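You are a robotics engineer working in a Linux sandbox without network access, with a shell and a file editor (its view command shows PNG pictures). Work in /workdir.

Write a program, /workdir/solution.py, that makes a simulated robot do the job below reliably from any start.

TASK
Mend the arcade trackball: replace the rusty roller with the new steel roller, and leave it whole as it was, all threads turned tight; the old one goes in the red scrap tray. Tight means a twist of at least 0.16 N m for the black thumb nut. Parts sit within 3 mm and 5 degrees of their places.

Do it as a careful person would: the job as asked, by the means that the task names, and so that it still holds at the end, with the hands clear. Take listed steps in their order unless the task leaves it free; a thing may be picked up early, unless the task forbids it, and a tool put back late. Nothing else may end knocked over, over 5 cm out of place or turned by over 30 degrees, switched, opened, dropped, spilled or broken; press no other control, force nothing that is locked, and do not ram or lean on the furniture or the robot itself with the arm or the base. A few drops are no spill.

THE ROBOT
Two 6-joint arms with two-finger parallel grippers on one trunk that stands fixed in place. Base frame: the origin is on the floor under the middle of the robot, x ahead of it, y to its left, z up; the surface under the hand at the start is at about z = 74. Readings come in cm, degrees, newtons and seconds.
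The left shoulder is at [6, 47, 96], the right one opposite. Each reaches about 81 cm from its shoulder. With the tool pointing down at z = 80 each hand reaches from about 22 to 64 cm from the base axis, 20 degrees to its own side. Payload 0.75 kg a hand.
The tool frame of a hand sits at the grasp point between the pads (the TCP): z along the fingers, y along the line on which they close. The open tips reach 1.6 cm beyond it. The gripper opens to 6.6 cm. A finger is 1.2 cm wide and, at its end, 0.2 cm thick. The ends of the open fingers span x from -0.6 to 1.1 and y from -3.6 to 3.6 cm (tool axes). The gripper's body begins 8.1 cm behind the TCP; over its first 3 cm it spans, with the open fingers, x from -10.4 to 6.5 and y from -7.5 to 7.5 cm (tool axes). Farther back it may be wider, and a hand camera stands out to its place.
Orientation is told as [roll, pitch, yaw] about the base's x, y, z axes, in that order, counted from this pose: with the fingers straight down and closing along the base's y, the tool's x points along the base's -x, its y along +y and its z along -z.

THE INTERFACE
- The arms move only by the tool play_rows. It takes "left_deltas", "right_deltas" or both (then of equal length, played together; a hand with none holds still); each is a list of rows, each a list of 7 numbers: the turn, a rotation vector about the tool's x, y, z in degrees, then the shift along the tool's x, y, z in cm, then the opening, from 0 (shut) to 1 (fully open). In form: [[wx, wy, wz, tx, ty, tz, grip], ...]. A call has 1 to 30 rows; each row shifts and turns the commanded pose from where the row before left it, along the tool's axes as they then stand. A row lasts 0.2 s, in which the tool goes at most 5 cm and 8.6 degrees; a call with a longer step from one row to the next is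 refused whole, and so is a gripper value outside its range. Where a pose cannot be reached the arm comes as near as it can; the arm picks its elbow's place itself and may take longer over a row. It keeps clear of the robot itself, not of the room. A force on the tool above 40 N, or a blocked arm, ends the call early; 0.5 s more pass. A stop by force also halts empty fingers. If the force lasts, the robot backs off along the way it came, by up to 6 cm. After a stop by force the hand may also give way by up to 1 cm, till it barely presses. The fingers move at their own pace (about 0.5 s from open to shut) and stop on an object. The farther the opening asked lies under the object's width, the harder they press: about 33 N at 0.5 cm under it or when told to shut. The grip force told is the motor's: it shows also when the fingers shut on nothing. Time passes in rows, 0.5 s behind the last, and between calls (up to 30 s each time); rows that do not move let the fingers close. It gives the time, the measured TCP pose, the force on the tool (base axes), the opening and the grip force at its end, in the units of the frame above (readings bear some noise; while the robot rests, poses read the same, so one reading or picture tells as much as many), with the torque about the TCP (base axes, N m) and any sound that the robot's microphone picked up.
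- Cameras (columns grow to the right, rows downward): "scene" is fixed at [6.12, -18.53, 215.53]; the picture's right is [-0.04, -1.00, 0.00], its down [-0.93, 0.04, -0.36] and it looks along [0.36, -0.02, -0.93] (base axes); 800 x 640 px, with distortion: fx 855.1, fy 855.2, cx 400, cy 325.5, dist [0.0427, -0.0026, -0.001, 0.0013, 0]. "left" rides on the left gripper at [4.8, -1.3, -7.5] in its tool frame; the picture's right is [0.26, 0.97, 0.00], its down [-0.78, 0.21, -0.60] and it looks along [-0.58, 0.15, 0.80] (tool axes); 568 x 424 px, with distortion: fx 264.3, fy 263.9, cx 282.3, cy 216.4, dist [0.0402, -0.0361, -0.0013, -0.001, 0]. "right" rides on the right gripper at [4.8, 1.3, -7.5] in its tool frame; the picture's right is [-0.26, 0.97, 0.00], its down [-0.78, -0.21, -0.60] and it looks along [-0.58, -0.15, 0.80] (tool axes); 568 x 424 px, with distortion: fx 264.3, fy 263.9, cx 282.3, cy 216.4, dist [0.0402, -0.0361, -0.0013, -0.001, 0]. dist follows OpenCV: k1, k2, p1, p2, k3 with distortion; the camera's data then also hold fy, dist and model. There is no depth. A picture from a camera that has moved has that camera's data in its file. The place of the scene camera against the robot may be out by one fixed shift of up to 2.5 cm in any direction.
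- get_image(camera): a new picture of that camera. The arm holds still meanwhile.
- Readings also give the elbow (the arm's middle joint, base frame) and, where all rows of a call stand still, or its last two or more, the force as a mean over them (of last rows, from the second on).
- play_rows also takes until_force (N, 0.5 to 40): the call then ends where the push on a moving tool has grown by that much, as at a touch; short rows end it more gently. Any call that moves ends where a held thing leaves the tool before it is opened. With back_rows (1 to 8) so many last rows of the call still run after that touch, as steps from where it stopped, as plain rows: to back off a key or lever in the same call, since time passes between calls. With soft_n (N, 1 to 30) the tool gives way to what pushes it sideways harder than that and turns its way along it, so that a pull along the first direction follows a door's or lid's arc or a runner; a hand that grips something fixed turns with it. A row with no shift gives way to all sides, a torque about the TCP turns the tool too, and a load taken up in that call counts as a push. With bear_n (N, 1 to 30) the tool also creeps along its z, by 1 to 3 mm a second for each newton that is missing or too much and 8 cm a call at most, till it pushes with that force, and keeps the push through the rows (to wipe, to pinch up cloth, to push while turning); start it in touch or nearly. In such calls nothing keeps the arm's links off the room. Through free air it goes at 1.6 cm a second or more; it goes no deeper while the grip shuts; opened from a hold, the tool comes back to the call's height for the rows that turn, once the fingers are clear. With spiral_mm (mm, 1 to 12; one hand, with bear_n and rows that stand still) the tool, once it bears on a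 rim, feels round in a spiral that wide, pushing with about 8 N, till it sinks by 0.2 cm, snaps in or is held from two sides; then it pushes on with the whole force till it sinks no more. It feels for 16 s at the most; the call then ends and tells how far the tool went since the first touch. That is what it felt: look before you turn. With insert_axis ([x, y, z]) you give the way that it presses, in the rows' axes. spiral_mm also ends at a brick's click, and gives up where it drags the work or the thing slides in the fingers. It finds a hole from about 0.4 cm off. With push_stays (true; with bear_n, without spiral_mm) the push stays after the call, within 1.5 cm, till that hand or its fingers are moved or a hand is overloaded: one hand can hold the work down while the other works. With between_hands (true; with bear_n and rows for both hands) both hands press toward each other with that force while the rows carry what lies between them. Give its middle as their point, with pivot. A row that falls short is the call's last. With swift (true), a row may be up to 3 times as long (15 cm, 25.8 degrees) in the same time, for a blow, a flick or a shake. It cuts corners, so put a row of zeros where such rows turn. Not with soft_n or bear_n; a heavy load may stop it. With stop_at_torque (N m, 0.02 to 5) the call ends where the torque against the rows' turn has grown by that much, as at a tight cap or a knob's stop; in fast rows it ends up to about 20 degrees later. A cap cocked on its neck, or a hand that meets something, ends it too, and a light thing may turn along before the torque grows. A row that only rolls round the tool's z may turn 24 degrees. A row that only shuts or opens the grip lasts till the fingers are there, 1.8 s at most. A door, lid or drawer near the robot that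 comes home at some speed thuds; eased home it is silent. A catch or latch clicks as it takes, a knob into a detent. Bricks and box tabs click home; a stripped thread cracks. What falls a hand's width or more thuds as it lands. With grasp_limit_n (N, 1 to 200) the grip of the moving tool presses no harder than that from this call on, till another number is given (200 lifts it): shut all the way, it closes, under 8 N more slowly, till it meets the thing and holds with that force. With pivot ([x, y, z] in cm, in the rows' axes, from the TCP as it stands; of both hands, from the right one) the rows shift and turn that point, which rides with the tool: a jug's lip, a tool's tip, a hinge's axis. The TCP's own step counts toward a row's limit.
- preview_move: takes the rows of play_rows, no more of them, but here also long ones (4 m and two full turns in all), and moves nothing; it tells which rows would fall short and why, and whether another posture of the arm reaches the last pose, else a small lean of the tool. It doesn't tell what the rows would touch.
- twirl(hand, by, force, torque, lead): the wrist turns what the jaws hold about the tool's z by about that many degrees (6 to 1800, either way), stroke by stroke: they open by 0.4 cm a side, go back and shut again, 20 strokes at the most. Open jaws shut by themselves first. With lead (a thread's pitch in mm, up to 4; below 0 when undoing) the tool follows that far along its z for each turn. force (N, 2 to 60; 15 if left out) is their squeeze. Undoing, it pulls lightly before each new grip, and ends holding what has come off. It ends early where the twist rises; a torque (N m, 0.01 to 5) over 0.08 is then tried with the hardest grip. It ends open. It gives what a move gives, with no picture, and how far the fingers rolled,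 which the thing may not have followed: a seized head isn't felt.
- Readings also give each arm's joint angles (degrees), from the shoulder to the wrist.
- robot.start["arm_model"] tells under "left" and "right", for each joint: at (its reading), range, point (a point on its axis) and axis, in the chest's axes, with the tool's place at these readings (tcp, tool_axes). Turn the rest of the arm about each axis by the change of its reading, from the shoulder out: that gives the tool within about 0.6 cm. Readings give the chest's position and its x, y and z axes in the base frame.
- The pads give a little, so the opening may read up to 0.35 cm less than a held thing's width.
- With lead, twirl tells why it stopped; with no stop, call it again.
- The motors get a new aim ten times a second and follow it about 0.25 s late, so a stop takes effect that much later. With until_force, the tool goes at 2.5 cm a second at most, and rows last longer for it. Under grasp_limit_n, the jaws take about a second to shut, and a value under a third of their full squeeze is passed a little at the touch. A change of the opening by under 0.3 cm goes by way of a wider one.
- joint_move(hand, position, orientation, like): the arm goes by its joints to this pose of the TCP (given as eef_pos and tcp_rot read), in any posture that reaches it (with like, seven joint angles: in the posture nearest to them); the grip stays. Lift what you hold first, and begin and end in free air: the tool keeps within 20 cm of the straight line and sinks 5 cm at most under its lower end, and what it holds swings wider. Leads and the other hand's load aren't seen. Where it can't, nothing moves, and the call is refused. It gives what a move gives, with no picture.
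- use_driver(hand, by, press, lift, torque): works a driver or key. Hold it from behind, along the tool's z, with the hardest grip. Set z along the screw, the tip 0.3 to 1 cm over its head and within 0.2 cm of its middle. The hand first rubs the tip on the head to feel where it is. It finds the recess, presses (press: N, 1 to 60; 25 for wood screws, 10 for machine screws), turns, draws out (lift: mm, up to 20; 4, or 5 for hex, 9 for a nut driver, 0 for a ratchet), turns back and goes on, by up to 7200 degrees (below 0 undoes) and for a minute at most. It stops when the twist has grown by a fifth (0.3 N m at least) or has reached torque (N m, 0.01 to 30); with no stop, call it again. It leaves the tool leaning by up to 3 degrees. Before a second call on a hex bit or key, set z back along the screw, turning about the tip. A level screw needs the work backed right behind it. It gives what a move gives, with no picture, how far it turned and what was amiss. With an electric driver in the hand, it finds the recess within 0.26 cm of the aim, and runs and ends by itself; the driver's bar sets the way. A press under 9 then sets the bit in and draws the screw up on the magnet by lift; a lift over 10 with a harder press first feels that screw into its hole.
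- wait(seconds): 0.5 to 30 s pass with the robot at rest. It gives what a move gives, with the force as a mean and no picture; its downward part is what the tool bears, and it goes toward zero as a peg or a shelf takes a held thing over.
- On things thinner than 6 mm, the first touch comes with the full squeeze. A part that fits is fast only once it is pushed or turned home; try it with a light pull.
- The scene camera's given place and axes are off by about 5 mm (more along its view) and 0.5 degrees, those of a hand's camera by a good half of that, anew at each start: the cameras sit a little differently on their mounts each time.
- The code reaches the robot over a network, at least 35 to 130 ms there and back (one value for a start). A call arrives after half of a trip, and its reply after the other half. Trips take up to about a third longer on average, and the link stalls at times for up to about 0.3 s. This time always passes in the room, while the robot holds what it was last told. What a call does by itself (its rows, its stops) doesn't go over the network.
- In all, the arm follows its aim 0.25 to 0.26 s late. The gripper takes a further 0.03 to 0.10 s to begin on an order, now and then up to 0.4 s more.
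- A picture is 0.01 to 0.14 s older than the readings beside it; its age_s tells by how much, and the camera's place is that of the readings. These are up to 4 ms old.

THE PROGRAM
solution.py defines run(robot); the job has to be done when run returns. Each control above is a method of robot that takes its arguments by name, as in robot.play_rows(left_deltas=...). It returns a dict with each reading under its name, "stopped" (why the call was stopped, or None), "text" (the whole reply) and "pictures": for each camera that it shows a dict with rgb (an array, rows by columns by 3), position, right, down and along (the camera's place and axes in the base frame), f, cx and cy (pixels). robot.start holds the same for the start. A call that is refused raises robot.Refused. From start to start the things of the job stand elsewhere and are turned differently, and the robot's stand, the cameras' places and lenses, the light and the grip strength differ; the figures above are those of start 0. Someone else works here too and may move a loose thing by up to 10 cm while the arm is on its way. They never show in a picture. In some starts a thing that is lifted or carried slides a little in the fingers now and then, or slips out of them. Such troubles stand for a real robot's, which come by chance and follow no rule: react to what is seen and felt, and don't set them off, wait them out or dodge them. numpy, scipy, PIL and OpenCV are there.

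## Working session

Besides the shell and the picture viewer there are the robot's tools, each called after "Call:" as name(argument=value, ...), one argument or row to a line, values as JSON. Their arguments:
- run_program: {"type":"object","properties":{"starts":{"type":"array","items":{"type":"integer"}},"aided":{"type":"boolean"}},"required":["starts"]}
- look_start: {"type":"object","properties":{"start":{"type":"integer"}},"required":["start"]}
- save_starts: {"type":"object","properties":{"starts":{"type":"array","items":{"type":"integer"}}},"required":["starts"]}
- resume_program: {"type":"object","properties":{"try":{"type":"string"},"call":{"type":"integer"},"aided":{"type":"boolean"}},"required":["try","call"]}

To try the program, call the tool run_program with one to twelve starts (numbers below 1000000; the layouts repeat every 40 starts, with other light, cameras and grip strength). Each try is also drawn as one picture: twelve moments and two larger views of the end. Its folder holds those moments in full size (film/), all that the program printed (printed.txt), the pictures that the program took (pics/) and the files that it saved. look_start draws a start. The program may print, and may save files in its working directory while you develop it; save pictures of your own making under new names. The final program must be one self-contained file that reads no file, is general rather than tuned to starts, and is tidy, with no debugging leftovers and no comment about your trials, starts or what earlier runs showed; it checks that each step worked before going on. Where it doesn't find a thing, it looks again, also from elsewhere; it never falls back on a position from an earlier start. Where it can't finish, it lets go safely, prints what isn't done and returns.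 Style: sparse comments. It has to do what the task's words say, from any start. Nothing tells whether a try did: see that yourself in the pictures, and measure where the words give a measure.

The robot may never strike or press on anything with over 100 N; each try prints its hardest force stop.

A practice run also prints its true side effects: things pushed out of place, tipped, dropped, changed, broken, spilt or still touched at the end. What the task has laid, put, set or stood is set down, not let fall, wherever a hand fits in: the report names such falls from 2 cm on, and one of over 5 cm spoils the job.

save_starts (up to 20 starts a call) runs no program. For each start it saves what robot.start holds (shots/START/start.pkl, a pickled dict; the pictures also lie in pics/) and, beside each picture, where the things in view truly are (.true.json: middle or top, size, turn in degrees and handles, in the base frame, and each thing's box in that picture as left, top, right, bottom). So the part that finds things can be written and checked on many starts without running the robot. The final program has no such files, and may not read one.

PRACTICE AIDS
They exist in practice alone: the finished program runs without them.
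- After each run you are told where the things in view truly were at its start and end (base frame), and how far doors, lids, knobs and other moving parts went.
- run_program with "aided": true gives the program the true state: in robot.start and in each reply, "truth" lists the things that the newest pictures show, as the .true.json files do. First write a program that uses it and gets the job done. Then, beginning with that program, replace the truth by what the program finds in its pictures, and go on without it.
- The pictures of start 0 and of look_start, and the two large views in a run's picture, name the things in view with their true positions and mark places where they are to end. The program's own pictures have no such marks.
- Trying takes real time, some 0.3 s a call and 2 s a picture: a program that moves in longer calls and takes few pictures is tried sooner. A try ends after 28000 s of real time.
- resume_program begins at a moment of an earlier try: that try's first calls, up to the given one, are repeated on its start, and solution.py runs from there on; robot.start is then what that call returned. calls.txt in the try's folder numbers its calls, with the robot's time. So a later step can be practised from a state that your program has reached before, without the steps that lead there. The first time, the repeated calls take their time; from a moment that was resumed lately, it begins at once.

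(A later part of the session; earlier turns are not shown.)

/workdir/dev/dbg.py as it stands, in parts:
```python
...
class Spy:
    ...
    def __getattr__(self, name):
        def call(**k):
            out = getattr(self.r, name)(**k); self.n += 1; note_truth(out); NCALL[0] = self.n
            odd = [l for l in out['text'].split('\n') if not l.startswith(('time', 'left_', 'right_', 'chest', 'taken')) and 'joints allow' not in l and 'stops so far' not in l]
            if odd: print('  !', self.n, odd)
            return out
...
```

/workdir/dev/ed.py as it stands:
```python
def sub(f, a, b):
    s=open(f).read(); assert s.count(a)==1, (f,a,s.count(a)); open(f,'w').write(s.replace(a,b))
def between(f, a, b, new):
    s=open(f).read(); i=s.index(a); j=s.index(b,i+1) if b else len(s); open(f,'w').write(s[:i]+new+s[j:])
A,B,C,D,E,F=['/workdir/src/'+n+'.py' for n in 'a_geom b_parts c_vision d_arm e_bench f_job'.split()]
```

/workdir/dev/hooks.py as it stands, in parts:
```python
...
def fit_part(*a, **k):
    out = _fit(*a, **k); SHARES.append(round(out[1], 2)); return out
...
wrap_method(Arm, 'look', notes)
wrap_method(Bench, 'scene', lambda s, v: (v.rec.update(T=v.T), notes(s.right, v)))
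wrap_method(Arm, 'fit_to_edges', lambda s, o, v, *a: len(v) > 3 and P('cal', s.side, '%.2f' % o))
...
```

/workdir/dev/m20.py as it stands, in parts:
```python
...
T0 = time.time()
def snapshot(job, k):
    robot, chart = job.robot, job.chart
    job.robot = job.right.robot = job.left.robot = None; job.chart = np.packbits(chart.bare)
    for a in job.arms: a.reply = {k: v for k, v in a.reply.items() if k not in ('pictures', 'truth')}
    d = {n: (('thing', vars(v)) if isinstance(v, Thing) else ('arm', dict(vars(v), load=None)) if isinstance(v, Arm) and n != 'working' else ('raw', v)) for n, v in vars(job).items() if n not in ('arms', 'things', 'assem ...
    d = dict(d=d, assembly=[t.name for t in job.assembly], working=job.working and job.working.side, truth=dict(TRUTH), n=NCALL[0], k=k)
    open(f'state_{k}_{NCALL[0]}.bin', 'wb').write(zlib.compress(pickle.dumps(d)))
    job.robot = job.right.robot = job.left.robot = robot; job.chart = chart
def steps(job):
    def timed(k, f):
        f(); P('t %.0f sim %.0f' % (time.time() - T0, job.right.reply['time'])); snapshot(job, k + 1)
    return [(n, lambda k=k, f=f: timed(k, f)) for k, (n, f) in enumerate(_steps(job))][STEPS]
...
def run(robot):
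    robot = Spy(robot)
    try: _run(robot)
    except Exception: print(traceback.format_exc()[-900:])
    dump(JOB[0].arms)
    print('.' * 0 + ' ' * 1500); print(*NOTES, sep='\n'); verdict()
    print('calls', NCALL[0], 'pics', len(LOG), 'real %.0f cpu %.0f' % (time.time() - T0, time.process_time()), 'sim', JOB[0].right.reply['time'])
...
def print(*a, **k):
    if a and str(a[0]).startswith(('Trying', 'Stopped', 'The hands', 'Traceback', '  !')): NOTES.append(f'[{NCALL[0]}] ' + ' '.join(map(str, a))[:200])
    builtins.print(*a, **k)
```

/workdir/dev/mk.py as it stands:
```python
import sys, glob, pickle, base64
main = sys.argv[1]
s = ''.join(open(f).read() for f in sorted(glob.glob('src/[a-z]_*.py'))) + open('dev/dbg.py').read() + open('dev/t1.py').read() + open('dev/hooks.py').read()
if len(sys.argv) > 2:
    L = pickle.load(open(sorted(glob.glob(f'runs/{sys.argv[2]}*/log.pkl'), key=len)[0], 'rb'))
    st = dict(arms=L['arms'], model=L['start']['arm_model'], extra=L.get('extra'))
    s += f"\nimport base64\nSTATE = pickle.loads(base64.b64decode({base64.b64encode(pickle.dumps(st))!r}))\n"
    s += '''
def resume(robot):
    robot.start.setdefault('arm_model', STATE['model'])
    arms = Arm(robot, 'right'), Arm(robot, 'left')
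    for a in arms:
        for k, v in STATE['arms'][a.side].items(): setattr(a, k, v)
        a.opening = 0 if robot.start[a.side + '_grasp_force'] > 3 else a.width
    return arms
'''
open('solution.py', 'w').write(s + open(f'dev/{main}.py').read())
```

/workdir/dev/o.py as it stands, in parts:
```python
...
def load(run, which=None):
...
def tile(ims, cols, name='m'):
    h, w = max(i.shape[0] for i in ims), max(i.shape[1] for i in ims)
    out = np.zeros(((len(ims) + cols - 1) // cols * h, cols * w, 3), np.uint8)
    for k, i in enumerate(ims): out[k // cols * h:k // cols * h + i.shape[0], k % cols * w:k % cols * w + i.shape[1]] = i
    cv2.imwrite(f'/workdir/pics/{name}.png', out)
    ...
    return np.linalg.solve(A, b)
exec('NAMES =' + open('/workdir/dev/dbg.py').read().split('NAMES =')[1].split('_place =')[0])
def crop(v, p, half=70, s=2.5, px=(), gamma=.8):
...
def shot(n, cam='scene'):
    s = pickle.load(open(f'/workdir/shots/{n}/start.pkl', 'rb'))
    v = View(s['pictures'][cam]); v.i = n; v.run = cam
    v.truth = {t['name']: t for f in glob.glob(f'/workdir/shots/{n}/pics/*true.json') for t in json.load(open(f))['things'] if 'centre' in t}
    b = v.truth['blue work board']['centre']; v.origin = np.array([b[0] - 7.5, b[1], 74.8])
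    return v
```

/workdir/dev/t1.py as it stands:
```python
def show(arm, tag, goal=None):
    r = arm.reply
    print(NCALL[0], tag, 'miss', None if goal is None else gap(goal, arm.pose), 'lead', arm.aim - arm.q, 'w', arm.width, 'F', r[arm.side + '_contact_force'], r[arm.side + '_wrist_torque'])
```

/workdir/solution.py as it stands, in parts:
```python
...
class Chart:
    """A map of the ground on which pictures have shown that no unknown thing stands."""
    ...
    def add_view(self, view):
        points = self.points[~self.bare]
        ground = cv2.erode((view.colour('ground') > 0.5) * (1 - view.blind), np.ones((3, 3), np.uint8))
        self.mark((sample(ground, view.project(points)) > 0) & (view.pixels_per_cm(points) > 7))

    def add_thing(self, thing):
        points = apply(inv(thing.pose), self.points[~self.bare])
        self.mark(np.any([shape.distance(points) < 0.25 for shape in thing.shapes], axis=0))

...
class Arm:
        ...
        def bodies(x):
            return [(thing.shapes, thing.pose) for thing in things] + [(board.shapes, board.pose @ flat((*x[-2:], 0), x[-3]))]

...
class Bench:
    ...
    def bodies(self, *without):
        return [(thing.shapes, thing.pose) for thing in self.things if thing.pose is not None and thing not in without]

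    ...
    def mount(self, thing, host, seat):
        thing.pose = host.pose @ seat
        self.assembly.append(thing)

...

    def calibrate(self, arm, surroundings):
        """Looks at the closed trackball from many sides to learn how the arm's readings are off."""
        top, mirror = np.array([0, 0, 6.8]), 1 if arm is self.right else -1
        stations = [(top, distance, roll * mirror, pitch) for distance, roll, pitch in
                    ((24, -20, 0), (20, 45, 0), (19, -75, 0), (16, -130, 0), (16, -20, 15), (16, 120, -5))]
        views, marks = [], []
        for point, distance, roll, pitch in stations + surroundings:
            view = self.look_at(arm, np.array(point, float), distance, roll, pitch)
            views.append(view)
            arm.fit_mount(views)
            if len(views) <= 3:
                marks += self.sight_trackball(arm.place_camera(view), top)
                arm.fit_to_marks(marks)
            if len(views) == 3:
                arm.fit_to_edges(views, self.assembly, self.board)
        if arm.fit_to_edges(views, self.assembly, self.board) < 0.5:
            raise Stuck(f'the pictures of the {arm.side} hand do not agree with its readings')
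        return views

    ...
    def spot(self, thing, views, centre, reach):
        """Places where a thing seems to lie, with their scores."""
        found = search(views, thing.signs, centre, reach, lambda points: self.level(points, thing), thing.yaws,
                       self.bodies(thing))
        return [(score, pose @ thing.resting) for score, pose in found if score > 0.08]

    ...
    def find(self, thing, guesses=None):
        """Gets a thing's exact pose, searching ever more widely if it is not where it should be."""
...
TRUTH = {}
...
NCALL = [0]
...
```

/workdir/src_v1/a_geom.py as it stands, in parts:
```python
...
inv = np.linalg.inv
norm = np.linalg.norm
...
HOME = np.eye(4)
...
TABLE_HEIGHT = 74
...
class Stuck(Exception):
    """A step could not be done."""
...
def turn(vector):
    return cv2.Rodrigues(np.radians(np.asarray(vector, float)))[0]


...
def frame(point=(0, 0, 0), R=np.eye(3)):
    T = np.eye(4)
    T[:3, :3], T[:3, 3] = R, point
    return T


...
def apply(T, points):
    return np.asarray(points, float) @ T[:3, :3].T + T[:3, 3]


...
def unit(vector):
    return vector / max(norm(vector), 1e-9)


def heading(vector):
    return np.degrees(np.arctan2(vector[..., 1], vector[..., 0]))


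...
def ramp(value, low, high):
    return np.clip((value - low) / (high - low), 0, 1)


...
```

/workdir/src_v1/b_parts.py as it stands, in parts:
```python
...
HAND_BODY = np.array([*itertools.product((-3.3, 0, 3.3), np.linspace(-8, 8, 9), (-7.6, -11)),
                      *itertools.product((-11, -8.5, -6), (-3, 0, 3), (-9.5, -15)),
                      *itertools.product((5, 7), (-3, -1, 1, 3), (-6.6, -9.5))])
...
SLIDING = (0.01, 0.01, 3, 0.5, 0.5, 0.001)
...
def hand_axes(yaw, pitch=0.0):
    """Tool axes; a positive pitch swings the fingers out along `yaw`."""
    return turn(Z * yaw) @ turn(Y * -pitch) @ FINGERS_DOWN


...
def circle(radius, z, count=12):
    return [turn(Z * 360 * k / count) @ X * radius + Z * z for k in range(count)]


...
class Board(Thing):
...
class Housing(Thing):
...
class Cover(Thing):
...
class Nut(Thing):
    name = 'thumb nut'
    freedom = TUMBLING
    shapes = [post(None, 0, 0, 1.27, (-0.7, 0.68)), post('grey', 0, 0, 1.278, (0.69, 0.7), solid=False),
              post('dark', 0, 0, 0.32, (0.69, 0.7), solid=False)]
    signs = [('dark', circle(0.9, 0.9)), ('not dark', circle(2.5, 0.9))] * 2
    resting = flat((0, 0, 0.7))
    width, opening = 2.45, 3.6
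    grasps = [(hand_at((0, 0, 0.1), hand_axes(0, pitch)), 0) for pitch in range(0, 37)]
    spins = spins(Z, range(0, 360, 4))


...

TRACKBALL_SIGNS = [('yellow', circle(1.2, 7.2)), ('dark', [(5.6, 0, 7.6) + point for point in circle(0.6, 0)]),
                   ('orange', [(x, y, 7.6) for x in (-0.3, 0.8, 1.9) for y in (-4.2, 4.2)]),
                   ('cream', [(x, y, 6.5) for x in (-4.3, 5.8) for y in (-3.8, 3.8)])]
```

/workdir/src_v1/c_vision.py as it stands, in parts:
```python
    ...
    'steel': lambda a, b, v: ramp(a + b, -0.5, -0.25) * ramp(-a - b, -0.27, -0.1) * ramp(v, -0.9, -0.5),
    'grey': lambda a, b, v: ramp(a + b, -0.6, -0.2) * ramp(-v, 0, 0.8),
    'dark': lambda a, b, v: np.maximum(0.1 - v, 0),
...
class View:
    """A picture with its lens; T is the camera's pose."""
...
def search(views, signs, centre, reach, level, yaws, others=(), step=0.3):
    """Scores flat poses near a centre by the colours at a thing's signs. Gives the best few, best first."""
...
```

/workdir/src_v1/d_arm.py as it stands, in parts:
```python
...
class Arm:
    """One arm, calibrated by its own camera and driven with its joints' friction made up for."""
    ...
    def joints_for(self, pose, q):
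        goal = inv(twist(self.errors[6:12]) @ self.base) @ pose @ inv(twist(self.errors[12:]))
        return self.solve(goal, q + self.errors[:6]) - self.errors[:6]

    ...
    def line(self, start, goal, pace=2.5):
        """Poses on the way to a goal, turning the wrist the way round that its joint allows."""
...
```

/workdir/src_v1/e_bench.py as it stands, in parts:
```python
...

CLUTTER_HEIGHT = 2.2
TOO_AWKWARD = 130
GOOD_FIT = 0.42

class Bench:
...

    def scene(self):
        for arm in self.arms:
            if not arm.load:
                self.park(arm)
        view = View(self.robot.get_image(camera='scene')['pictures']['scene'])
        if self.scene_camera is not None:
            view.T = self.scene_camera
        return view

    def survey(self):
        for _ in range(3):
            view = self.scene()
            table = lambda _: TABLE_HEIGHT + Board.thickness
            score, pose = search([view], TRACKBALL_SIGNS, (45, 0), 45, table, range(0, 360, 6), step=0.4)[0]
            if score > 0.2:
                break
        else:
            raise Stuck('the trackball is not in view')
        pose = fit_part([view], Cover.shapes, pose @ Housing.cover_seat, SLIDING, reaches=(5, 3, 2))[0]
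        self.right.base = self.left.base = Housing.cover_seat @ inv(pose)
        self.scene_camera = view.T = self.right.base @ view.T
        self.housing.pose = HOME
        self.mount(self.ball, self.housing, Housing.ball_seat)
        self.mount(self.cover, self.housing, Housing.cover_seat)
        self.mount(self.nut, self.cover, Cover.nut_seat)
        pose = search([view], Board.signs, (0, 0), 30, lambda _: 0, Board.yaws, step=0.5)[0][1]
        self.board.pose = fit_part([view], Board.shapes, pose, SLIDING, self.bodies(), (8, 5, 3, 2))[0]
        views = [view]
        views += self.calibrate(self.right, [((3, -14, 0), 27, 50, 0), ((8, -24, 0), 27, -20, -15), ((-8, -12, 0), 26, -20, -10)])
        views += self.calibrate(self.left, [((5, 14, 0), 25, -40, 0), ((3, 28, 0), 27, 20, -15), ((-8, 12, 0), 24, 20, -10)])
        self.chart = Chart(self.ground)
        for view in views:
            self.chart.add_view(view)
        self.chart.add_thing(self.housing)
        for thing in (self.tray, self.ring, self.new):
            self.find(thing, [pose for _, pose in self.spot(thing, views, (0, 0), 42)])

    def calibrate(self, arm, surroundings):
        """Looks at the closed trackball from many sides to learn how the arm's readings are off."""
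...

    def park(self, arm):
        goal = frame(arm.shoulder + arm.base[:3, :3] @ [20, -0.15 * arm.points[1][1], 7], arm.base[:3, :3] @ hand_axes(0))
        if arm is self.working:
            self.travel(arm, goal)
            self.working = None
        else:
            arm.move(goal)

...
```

View /workdir/pics/m.png

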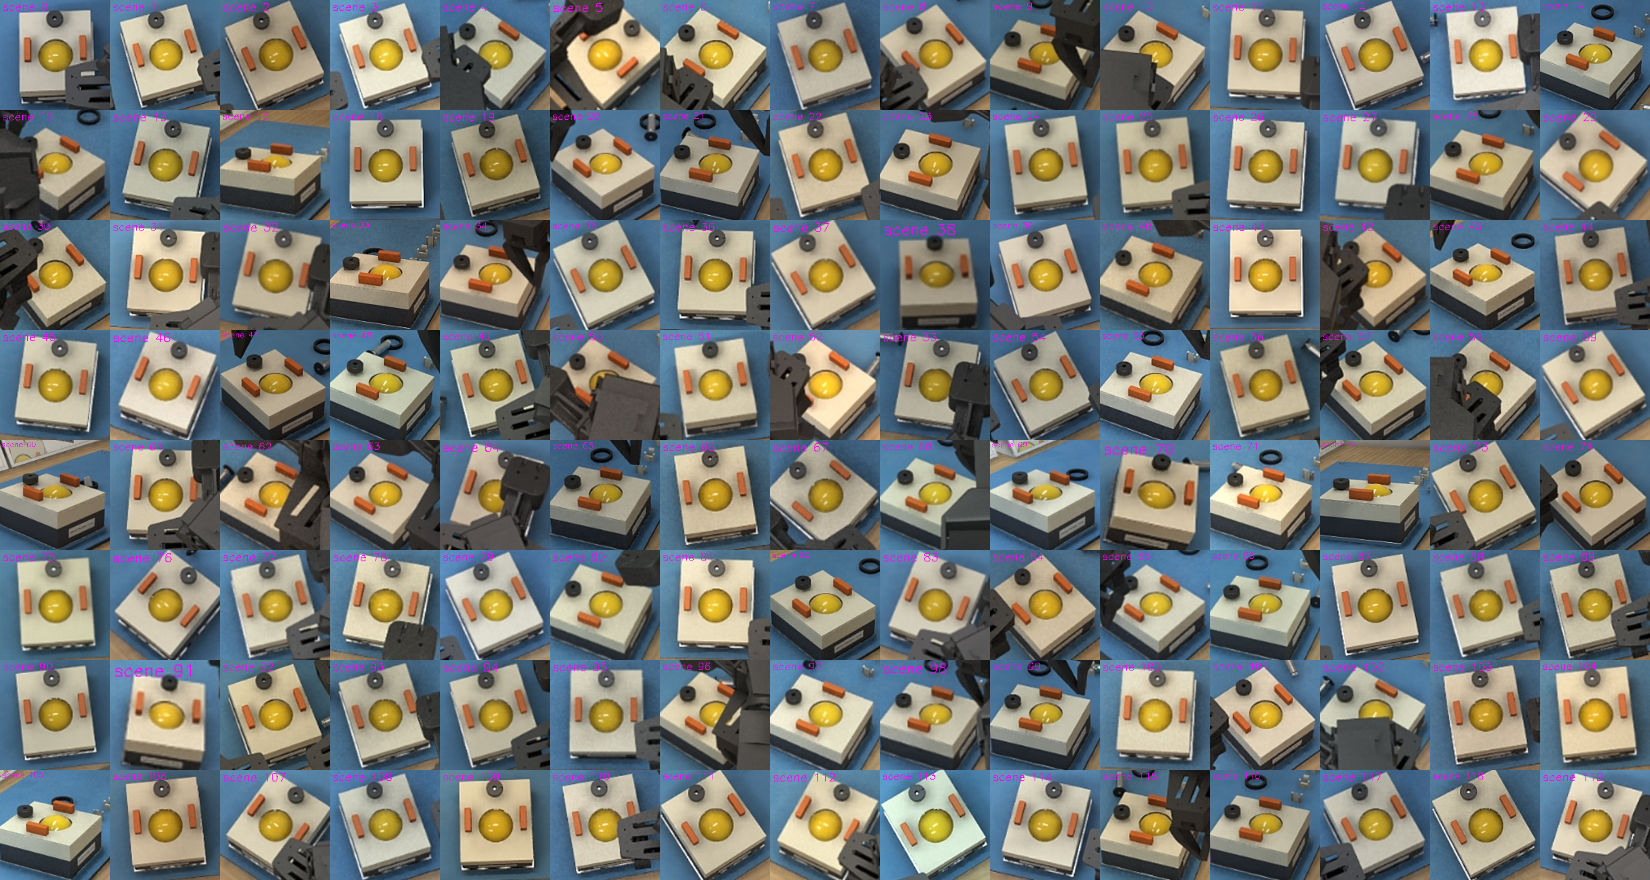

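```bash
cd /workdir && cat > /tmp/e.py <<'EOF'
exec(open('dev/ed.py').read())
sub(C, "ramp(a + b, -0.6, -0.2) * ramp(-v, 0, 0.8)", "ramp(-abs(a + b + 0.07), -0.4, -0.2) * ramp(-v, -0.35, 0.45)")
sub(B, "signs = [('dark', circle(0.9, 0.9)), ('not dark', circle(2.5, 0.9))] * 2", "signs = [('grey', circle(0.85, 1.3)), ('not grey', circle(2.5, 1.3))] * 2")
sub(B, "('dark', [(5.6, 0, 7.6) + point for point in circle(0.6, 0)])", "('grey', [(5.6, 0, 7.8) + point for point in circle(0.7, 0)])")
EOF
python3 /tmp/e.py; cat > dev/n6.py <<'EOF'
exec(open('dev/o.py').read())
import types
def links(arm, q):
    T, pts = HOME, []
    for axis, point, angle in zip(arm.axes, arm.points, q - arm.zero):
        pts.append(apply(T, point)); R = turn(axis * angle); T = T @ frame(point - R @ point, R)
    T = T @ arm.tool
    return np.vstack([np.linspace(pts[1], pts[2], 10), np.linspace(pts[2], pts[4], 10), np.linspace(pts[4], T[:3,3], 10), apply(T, HAND_BODY)])
out=[]
for n in range(120):
    s = pickle.load(open(f'shots/{n}/start.pkl','rb')); v=shot(n); eye=v.T[:3,3]
    row=[n,*eye]
    for side in ('right','left'):
        arm=Arm(types.SimpleNamespace(start=s), side)
        goal = frame(arm.shoulder + [20, -0.15 * arm.points[1][1], 7], hand_axes(0))
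        q=arm.q
        for p in arm.line(arm.pose, goal): q=arm.joints_for(p,q)
        P=links(arm,q)
        for target in (v.origin+Z*6, v.origin+[1.5,31,0]):
            d=unit(target-eye); r=P-eye; row.append(norm(r-np.outer(r@d,d),axis=1).min())
    res=search([v], TRACKBALL_SIGNS, (45, 0), 45, lambda _: 74.8, range(0, 360, 6), step=0.4)
    out.append(row+[res[0][0], res[1][0], *(res[0][1][:2,3]-v.origin[:2]), heading(res[0][1][:3,0])])
out=np.array(out); np.set_printoptions(precision=1)
print(out[np.argsort(np.minimum(out[:,4],out[:,6]))[:14],:8])
np.set_printoptions(precision=2)
print(out[np.argsort(out[:,8])[:22]][:,[0,8,9,10,11,12]])
print('max second', out[np.argsort(-out[:,9])[:5]][:,[0,8,9]], np.abs(out[out[:,8]>.3,10:]).max(0))
EOF
python3 dev/n6.py
```

```text
[[ 55.   13.3  67.  145.4  43.9  70.8   0.2   0.9]
 [ 14.    9.3  66.7 143.5  43.9  70.7   0.5   1.4]
 [ 65.   14.   68.  139.6  44.   71.1   0.6   1.5]
 [ 99.    4.7  89.9 166.3  43.9  71.3   0.6   3.7]
 [116.   18.1  61.4 140.   40.7  66.6   0.9   0.5]
 [105.    2.   69.4 125.7  44.2  71.3   1.    7.3]
 [ 33.   15.1  76.2 123.7  43.9  71.    1.8  10.6]
 [ 71.   -1.4  79.3 155.9  38.9  64.2   2.    0.6]
 [ 21.   20.   66.6 140.9  44.   71.    2.    3.1]
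 [ 34.   19.   64.1 144.2  43.9  70.7   2.1   2. ]
 [ 86.   14.6  57.6 140.7  37.2  62.3   2.8   0.8]
 [  9.   16.7  60.5 149.   43.5  69.9   3.1   1. ]
 [ 48.   11.9  54.7 138.4  37.   61.9   3.4   0.4]
 [ 60.  -12.6  59.2 115.6  44.   70.8   3.6   2.4]]
[[ 50.     0.15   0.14   0.6    2.    -9.  ]
 [ 53.     0.21   0.05  -0.33   1.53   0.  ]
 [ 64.     0.21   0.11  -1.4   -1.   -15.  ]
 [ 13.     0.23   0.08  -2.2   -0.2    6.  ]
 [ 95.     0.28   0.06  -2.2    0.    -6.  ]
 [ 75.     0.29   0.08  -1.4    1.2   -6.  ]
 [ 45.     0.29   0.07  -0.87  -1.6   -2.  ]
 [ 77.     0.3    0.21  -0.3   -1.8    1.5 ]
 [110.     0.3    0.09   1.13   2.73  -2.  ]
 [100.     0.3    0.11   0.04   1.44  -1.2 ]
 [ 27.     0.31   0.08  -1.2    0.2   -3.  ]
 [ 90.     0.31   0.06  -0.1    1.3   -0.  ]
 [ 58.     0.35   0.11  -2.27   0.4   14.  ]
 [ 41.     0.36   0.11   0.     1.2    0.  ]
 [  4.     0.37   0.11  -1.63  -1.37   0.86]
 [102.     0.37   0.21   2.6    0.6    0.  ]
 [ 32.     0.38   0.09  -1.4    0.4    0.  ]
 [104.     0.38   0.09  -1.47   0.53  -2.  ]
 [ 78.     0.39   0.15  -0.2    2.     0.  ]
 [ 83.     0.39   0.16   2.    -0.8    0.  ]
 [ 81.     0.39   0.08  -2.     0.     0.  ]
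 [  5.     0.41   0.18  -1.13   0.67  -2.  ]]
max second [[ 68.     0.93   0.62]
 [ 96.     0.61   0.59]
 [  9.     0.79   0.58]
 [ 34.     0.74   0.57]
 [115.     0.66   0.49]] [ 3.49  4.6  14.  ]
```

```bash
cd /workdir && cat > dev/n7.py <<'EOF'
exec(open('dev/n6.py').read().split('out=[]')[0])
out=[]
SW=(-60,-40,-20,0,20,40,60,80,100)
for n in range(120):
    s = pickle.load(open(f'shots/{n}/start.pkl','rb')); eye=np.array(s['pictures']['scene']['position'])
    row=[n,*eye]
    arm=Arm(types.SimpleNamespace(start=s), 'left')
    goal = frame(arm.shoulder + [20, -0.15 * arm.points[1][1], 7], hand_axes(0))
    q=arm.q
    for p in arm.line(arm.pose, goal): q=arm.joints_for(p,q)
    if n==0: print(q, arm.limits.T, arm.axes[0], links(arm,q)[[0,10,20,29]])
    for sw in SW:
        P=links(arm,q+np.eye(6)[0]*sw*arm.axes[0][2])
        d=unit(np.array([46,-6,80])-eye); r=P-eye; row.append(norm(r-np.outer(r@d,d),axis=1).min())
    out.append(row)
out=np.array(out); np.set_printoptions(precision=0)
print(out[np.argsort(out[:,7])[:42]])
print(out[:,1:4].min(0), out[:,1:4].max(0))
tile([cv2.imread(sorted(glob.glob(f'runs/{r}/pics/*scene.png'))[-1]) for r in ('033_start20','033_start23','027_start9','033_start10')],2)
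EOF
python3 dev/n7.py
```

```text
[ 19.43 -27.74 122.22   0.01  85.56  19.35] [[-175. -104.    2. -175. -105. -175.]
 [ 175.   70.  178.  175.  126.  175.]] [ 0.  0. -1.] [[  5.98  47.    96.  ]
 [ -2.21  49.89 125.33]
 [ 25.99  39.95 122.98]
 [ 25.98  39.95 103.  ]]
[[ 55.  13.  67. 145.  12.   4.   1.   0.   3.   7.  10.  13.  15.]
 [ 65.  14.  68. 140.  12.   5.   0.   0.   1.   3.   6.  10.  13.]
 [ 99.   5.  90. 166.  12.   5.   0.   0.   3.   7.  10.  14.  16.]
 [ 14.   9.  67. 144.  10.   2.   1.   1.   2.   5.   7.  10.  12.]
 [ 71.  -1.  79. 156.   8.   0.   1.   1.   3.   5.   7.   8.  10.]
 [116.  18.  61. 140.  13.   5.   1.   1.   3.   7.  11.  14.  17.]
 [105.   2.  69. 126.   6.   4.   1.   1.   3.   6.   6.   6.   3.]
 [ 86.  15.  58. 141.  10.   4.   0.   1.   5.   9.  11.  13.  15.]
 [ 33.  15.  76. 124.  16.  10.   5.   2.   1.   0.   0.   2.   4.]
 [ 48.  12.  55. 138.   8.   2.   1.   2.   5.   8.  10.  11.  12.]
 [ 21.  20.  67. 141.  15.   7.   1.   2.   1.   6.  10.  14.  18.]
 [ 34.  19.  64. 144.  14.   7.   0.   2.   4.   8.  12.  16.  19.]
 [  9.  17.  61. 149.  12.   5.   0.   3.   8.  12.  16.  18.  19.]
 [ 98. -15. 108. 197.   9.   3.   2.   3.   8.  10.  13.  14.  15.]
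 [ 60. -13.  59. 116.   6.   4.   5.   4.   3.   3.   3.   3.   3.]
 [ 69. -14.  59. 123.   3.   2.   6.   4.   2.   2.   2.   2.   3.]
 [ 17.  -2. 105. 125.  15.  13.   8.   4.   4.   4.   2.   0.   0.]
 [ 28.  11.  61. 150.  10.   3.   1.   4.   8.  11.  14.  15.  16.]
 [115.  22.  59. 151.  15.   8.   1.   6.  10.  15.  19.  23.  24.]
 [ 43. -36.  75. 158.   1.   0.   3.   7.   4.   2.   1.   2.   4.]
 [ 68.  -8.  76. 178.   8.   0.   3.   7.  13.  15.  16.  16.  15.]
 [ 72.  16.  80. 110.  20.  17.  12.   7.   4.   2.   1.   4.   4.]
 [ 15. -24.  72. 173.   3.   0.   3.   9.  12.  11.  10.   8.   6.]
 [ 97.  16.  51. 158.  14.   4.   4.  11.  16.  21.  24.  24.  23.]
 [ 23.  24.  51. 155.  17.   8.   4.  11.  16.  21.  26.  28.  27.]
 [ 85. -17.  64. 180.   5.   0.   6.  12.  18.  18.  17.  15.  13.]
 [ 20. -30.  63. 167.   1.   1.   5.  12.  13.  11.   9.   7.   7.]
 [ 96.  -3.  63. 188.  10.   4.   8.  14.  19.  24.  25.  23.  21.]
 [ 62.  13.  43. 160.  12.   6.   9.  15.  20.  26.  27.  26.  24.]
 [ 40.  19.  41. 157.  14.   7.   8.  15.  21.  27.  29.  29.  26.]
 [ 47. -14.  42. 144.   1.   1.   8.  15.  15.  13.  11.  10.  10.]
 [ 57. -21.  56. 182.   3.   3.   9.  15.  22.  22.  20.  18.  16.]
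 [ 63.  13.  41. 159.  11.   6.  10.  15.  21.  27.  28.  26.  24.]
 [ 82. -17.  43. 146.   1.   1.   8.  16.  16.  13.  11.  10.  10.]
 [ 80.  24.  37. 163.  17.  12.  12.  19.  25.  31.  36.  35.  32.]
 [  4.  13.  37. 168.  13.  10.  13.  19.  25.  32.  33.  31.  29.]
 [ 52.  11.  36. 169.  13.   9.  14.  20.  26.  33.  33.  31.  28.]
 [ 74. -14.  47. 193.   8.   7.  14.  20.  26.  30.  29.  26.  24.]
 [ 42. -15.  45. 198.   9.   8.  15.  21.  28.  32.  30.  28.  26.]
 [101.  -8.  43. 198.  12.  10.  16.  22.  28.  34.  33.  30.  28.]
 [ 58.   8.  31. 170.  13.  10.  17.  22.  28.  35.  34.  32.  29.]
 [102.  20.  31. 172.  18.  14.  16.  23.  29.  36.  40.  38.  35.]]
[-36. -41. 110.] [ 31. 108. 222.]
```

View /workdir/pics/m.png

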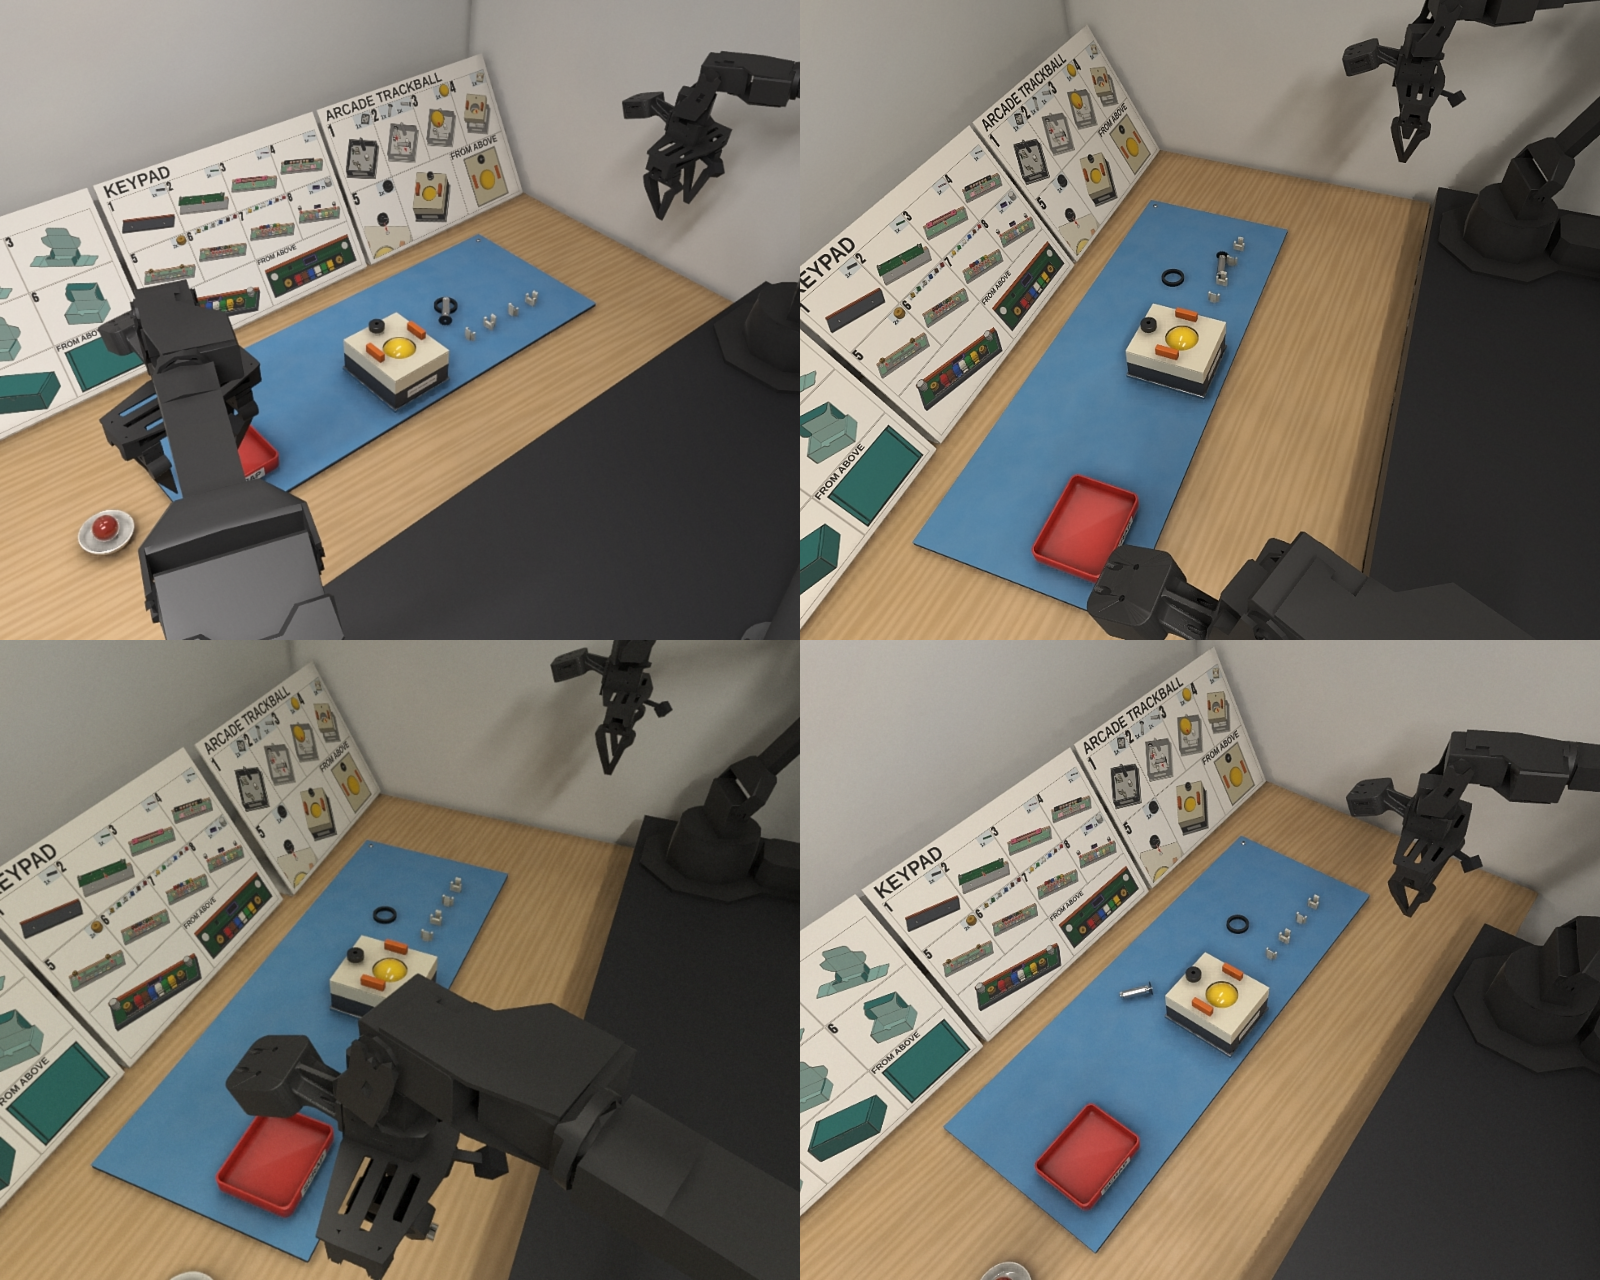

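```bash
cd /workdir && cat > /tmp/e.py <<'EOF'
exec(open('dev/ed.py').read())
between(E, "    def scene(self):", "        self.right.base = self.left.base = Housing", '''    def scene(self, earlier=None, ahead=PARKED_AHEAD):
        """A view from the fixed camera; an earlier picture fills in what the dark arms hide."""
        for arm in self.arms:
            if not arm.load:
                self.park(arm, ahead)
        picture = dict(self.robot.get_image(camera='scene')['pictures']['scene'])
        if earlier:
            hidden = 0.85 * np.max(earlier['rgb'], axis=2) > np.max(picture['rgb'], axis=2)
            picture['rgb'] = np.where(hidden[..., None], earlier['rgb'], picture['rgb'])
        view = View(picture)
        if self.scene_camera is not None:
            view.T = self.scene_camera
        return view

    def find_trackball(self):
        """Gives a view that shows the closed trackball, and its cover's pose in the robot's base frame."""
        picture, table = self.robot.start['pictures']['scene'], lambda _: TABLE_HEIGHT + Board.thickness
        for ahead, enough in ((PARKED_AHEAD, 0.6), (36, 0.5), (50, GOOD_FIT)):
            view = self.scene(picture, ahead)
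            score, pose = search([view], TRACKBALL_SIGNS, (45, 0), 45, table, range(0, 360, 6), step=0.4)[0]
            pose, share = fit_part([view], Cover.shapes, pose @ Housing.cover_seat, SLIDING, reaches=(8, 5, 3, 2))
            if score > 0.1 and share > enough:
                return view, pose
            picture = view.lens
        raise Stuck('the trackball was not found')

    def survey(self):
        view, pose = self.find_trackball()
''')
sub(E, "CLUTTER_HEIGHT = 2.2\n", "CLUTTER_HEIGHT = 2.2\nPARKED_AHEAD = 20\n")
sub(E, "    def park(self, arm):", "    def park(self, arm, ahead=PARKED_AHEAD):")
sub(E, "@ [20, -0.15", "@ [ahead, -0.15")
sub(E, "        views = [view]\n        views += self.calibrate(self.right", "        self.park(self.left)\n        views = [view]\n        views += self.calibrate(self.right")
sub(B, "for x in (-4.3, 5.8) for y", "for x in (-4.3, 6.2) for y")
sub('dev/hooks.py', "lambda s, v: (v.rec.update(T=v.T)", "lambda s, v, *a: (v.rec.update(T=v.T)")
sub('dev/dbg.py', "'chest', 'taken')", "'chest', 'taken', 'head')")
EOF
python3 /tmp/e.py; cat > dev/n8.py <<'EOF'
exec(open('dev/o.py').read())
out=[]
for n in range(120):
    v=shot(n)
    res=search([v], TRACKBALL_SIGNS, (45, 0), 45, lambda _: 74.8, range(0, 360, 6), step=0.4)
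    P, sh = fit_part([v], Cover.shapes, res[0][1] @ Housing.cover_seat, SLIDING, reaches=(8, 5, 3, 2))
    base = Housing.cover_seat @ inv(P); v.T = base @ v.T
    bs, pose = search([v], Board.signs, (0, 0), 30, lambda _: 0, Board.yaws, step=0.5)[0]
    Bp, bsh = fit_part([v], Board.shapes, pose, SLIDING, [(Housing.shapes, HOME), (Cover.shapes, Housing.cover_seat)], (8, 5, 3, 2))
    out.append([n, res[0][0], res[1][0], sh, *(P[:2,3]-v.origin[:2]), heading(P[:3,0]), bs, bsh, *(Bp[:2,3]-[7.5,0]), heading(Bp[:3,0])])
out=np.array(out); np.save('/tmp/n8.npy', out)
print(np.percentile(out,[0,5,50,95,100],axis=0))
bad=(out[:,3]<.6)|(abs(out[:,6])>2.5)|(abs(out[:,9:]).max(1)>1.5)
print(out[bad])
EOF
timeout 560 python3 dev/n8.py
```

```text
[[  0.     0.15   0.04   0.18  -3.28  -4.71 -16.61   0.58   0.4   -0.49  -1.19 -10.34]
 [  5.95   0.29   0.06   0.47  -1.91  -2.15  -0.76   0.63   0.49  -0.11  -0.6   -0.4 ]
 [ 59.5    0.69   0.1    0.78   0.14   0.36   0.02   0.79   0.72   0.06  -0.03  -0.02]
 [113.05   0.97   0.43   0.96   2.18   2.52   0.66   0.94   0.9    0.4    0.38   0.61]
 [119.     0.97   0.59   0.97   3.12   4.09  10.67   0.99   0.98   0.91   1.92  16.87]]
[[  4.     0.44   0.09   0.48  -1.37  -1.44  -0.3    0.84   0.83   0.19   0.04   0.02]
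 [  5.     0.5    0.18   0.51  -1.18   1.07  -0.14   0.89   0.85   0.04  -0.02  -0.03]
 [  6.     0.97   0.1    0.6    1.32   0.65   0.12   0.94   0.76   0.17   0.3    0.24]
 [ 10.     0.45   0.07   0.39  -1.14  -2.86   3.87   0.89   0.81   0.22  -0.58  -3.75]
 [ 42.     0.46   0.06   0.23  -0.69   2.36  10.67   0.85   0.72   0.91  -1.19 -10.34]
 [ 50.     0.15   0.14   0.44   0.61   1.49  -5.98   0.62   0.65  -0.49   0.45   5.31]
 [ 52.     0.47   0.06   0.31   1.69   0.16   6.99   0.79   0.69   0.66  -0.6   -6.86]
 [ 53.     0.21   0.05   0.58  -0.22   1.44   0.11   0.84   0.86   0.    -0.01  -0.02]
 [ 58.     0.35   0.1    0.3   -2.19   0.49   9.11   0.81   0.84   0.49  -1.11  -8.91]
 [ 64.     0.21   0.11   0.18  -1.52  -0.91 -16.61   0.78   0.8    0.87   1.92  16.87]
 [ 72.     0.81   0.43   0.63   1.02  -4.71  -1.76   0.72   0.5    0.21   0.51   2.  ]
 [102.     0.37   0.21   0.54   2.56   0.74   0.18   0.78   0.79   0.06   0.11   0.02]]
```

```bash
cd /workdir && cat > /tmp/e.py <<'EOF'
exec(open('dev/ed.py').read())
between(E, "    def survey(self):", "    def calibrate(self", '''    def survey(self):
        scene, pose = self.find_trackball()
        self.right.base = self.left.base = Housing.cover_seat @ inv(pose)
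        self.scene_camera = scene.T = self.right.base @ scene.T
        self.housing.pose = HOME
        self.mount(self.ball, self.housing, Housing.ball_seat)
        self.mount(self.cover, self.housing, Housing.cover_seat)
        self.mount(self.nut, self.cover, Cover.nut_seat)
        pose = search([scene], Board.signs, (0, 0), 30, lambda _: 0, Board.yaws, step=0.5)[0][1]
        self.board.pose = fit_part([scene], Board.shapes, pose, SLIDING, self.bodies(), (8, 5, 3, 2))[0]
        self.park(self.left)
        views = [*self.calibrate(self.right, [((3, -14, 0), 27, 50, 0), ((8, -24, 0), 27, -20, -15),
                                              ((-8, -12, 0), 26, -20, -10)]),
                 *self.calibrate(self.left, [((5, 14, 0), 25, -40, 0), ((3, 28, 0), 27, 20, -15),
                                             ((-8, 12, 0), 24, 20, -10)])]
        self.chart = Chart(self.ground)
        self.chart.add_thing(self.housing)
        for view in views:
            self.chart.add_view(view)
        for thing in (self.tray, self.ring, self.new):
            self.find(thing, [pose for _, pose in self.spot(thing, [scene, *views], (0, 0), 42)])

''')
between('dev/m20.py', "def snapshot(job, k):", "def steps(job)", '''def snapshot(job, k):
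    d = dict(poses={t.name: t.pose for t in job.things + [job.board]}, bare=np.packbits(job.chart.bare), job={n: getattr(job, n) for n in ('turns', 'empty_seat', 'scene_camera')},
             arms={a.side: {n: v for n, v in vars(a).items() if n not in ('robot', 'reply', 'load')} for a in job.arms},
             assembly=[t.name for t in job.assembly], working=job.working and job.working.side, truth=dict(TRUTH), n=NCALL[0], k=k)
    open(f'state_{k}_{NCALL[0]}.bin', 'wb').write(zlib.compress(pickle.dumps(d)))
''')
sub('dev/m20.py', "print('.' * 0 + ' ' * 1500)", "print(' ' * 1500)")
EOF
python3 /tmp/e.py; python3 dev/mk.py m20; cat > /tmp/t.py <<'EOF'
import runpy, pickle, types, numpy as np, os
g = runpy.run_path('/workdir/solution.py')
os.chdir('/tmp')
J = g['Job'](types.SimpleNamespace(start=pickle.load(open('/workdir/shots/0/start.pkl','rb'))))
J.board.pose=np.eye(4); J.chart=g['Chart'](J.ground); g['snapshot'](J,0); print('ok', os.path.getsize('state_0_0.bin'))
EOF
python3 /tmp/t.py
```

```text
ok 1939
```

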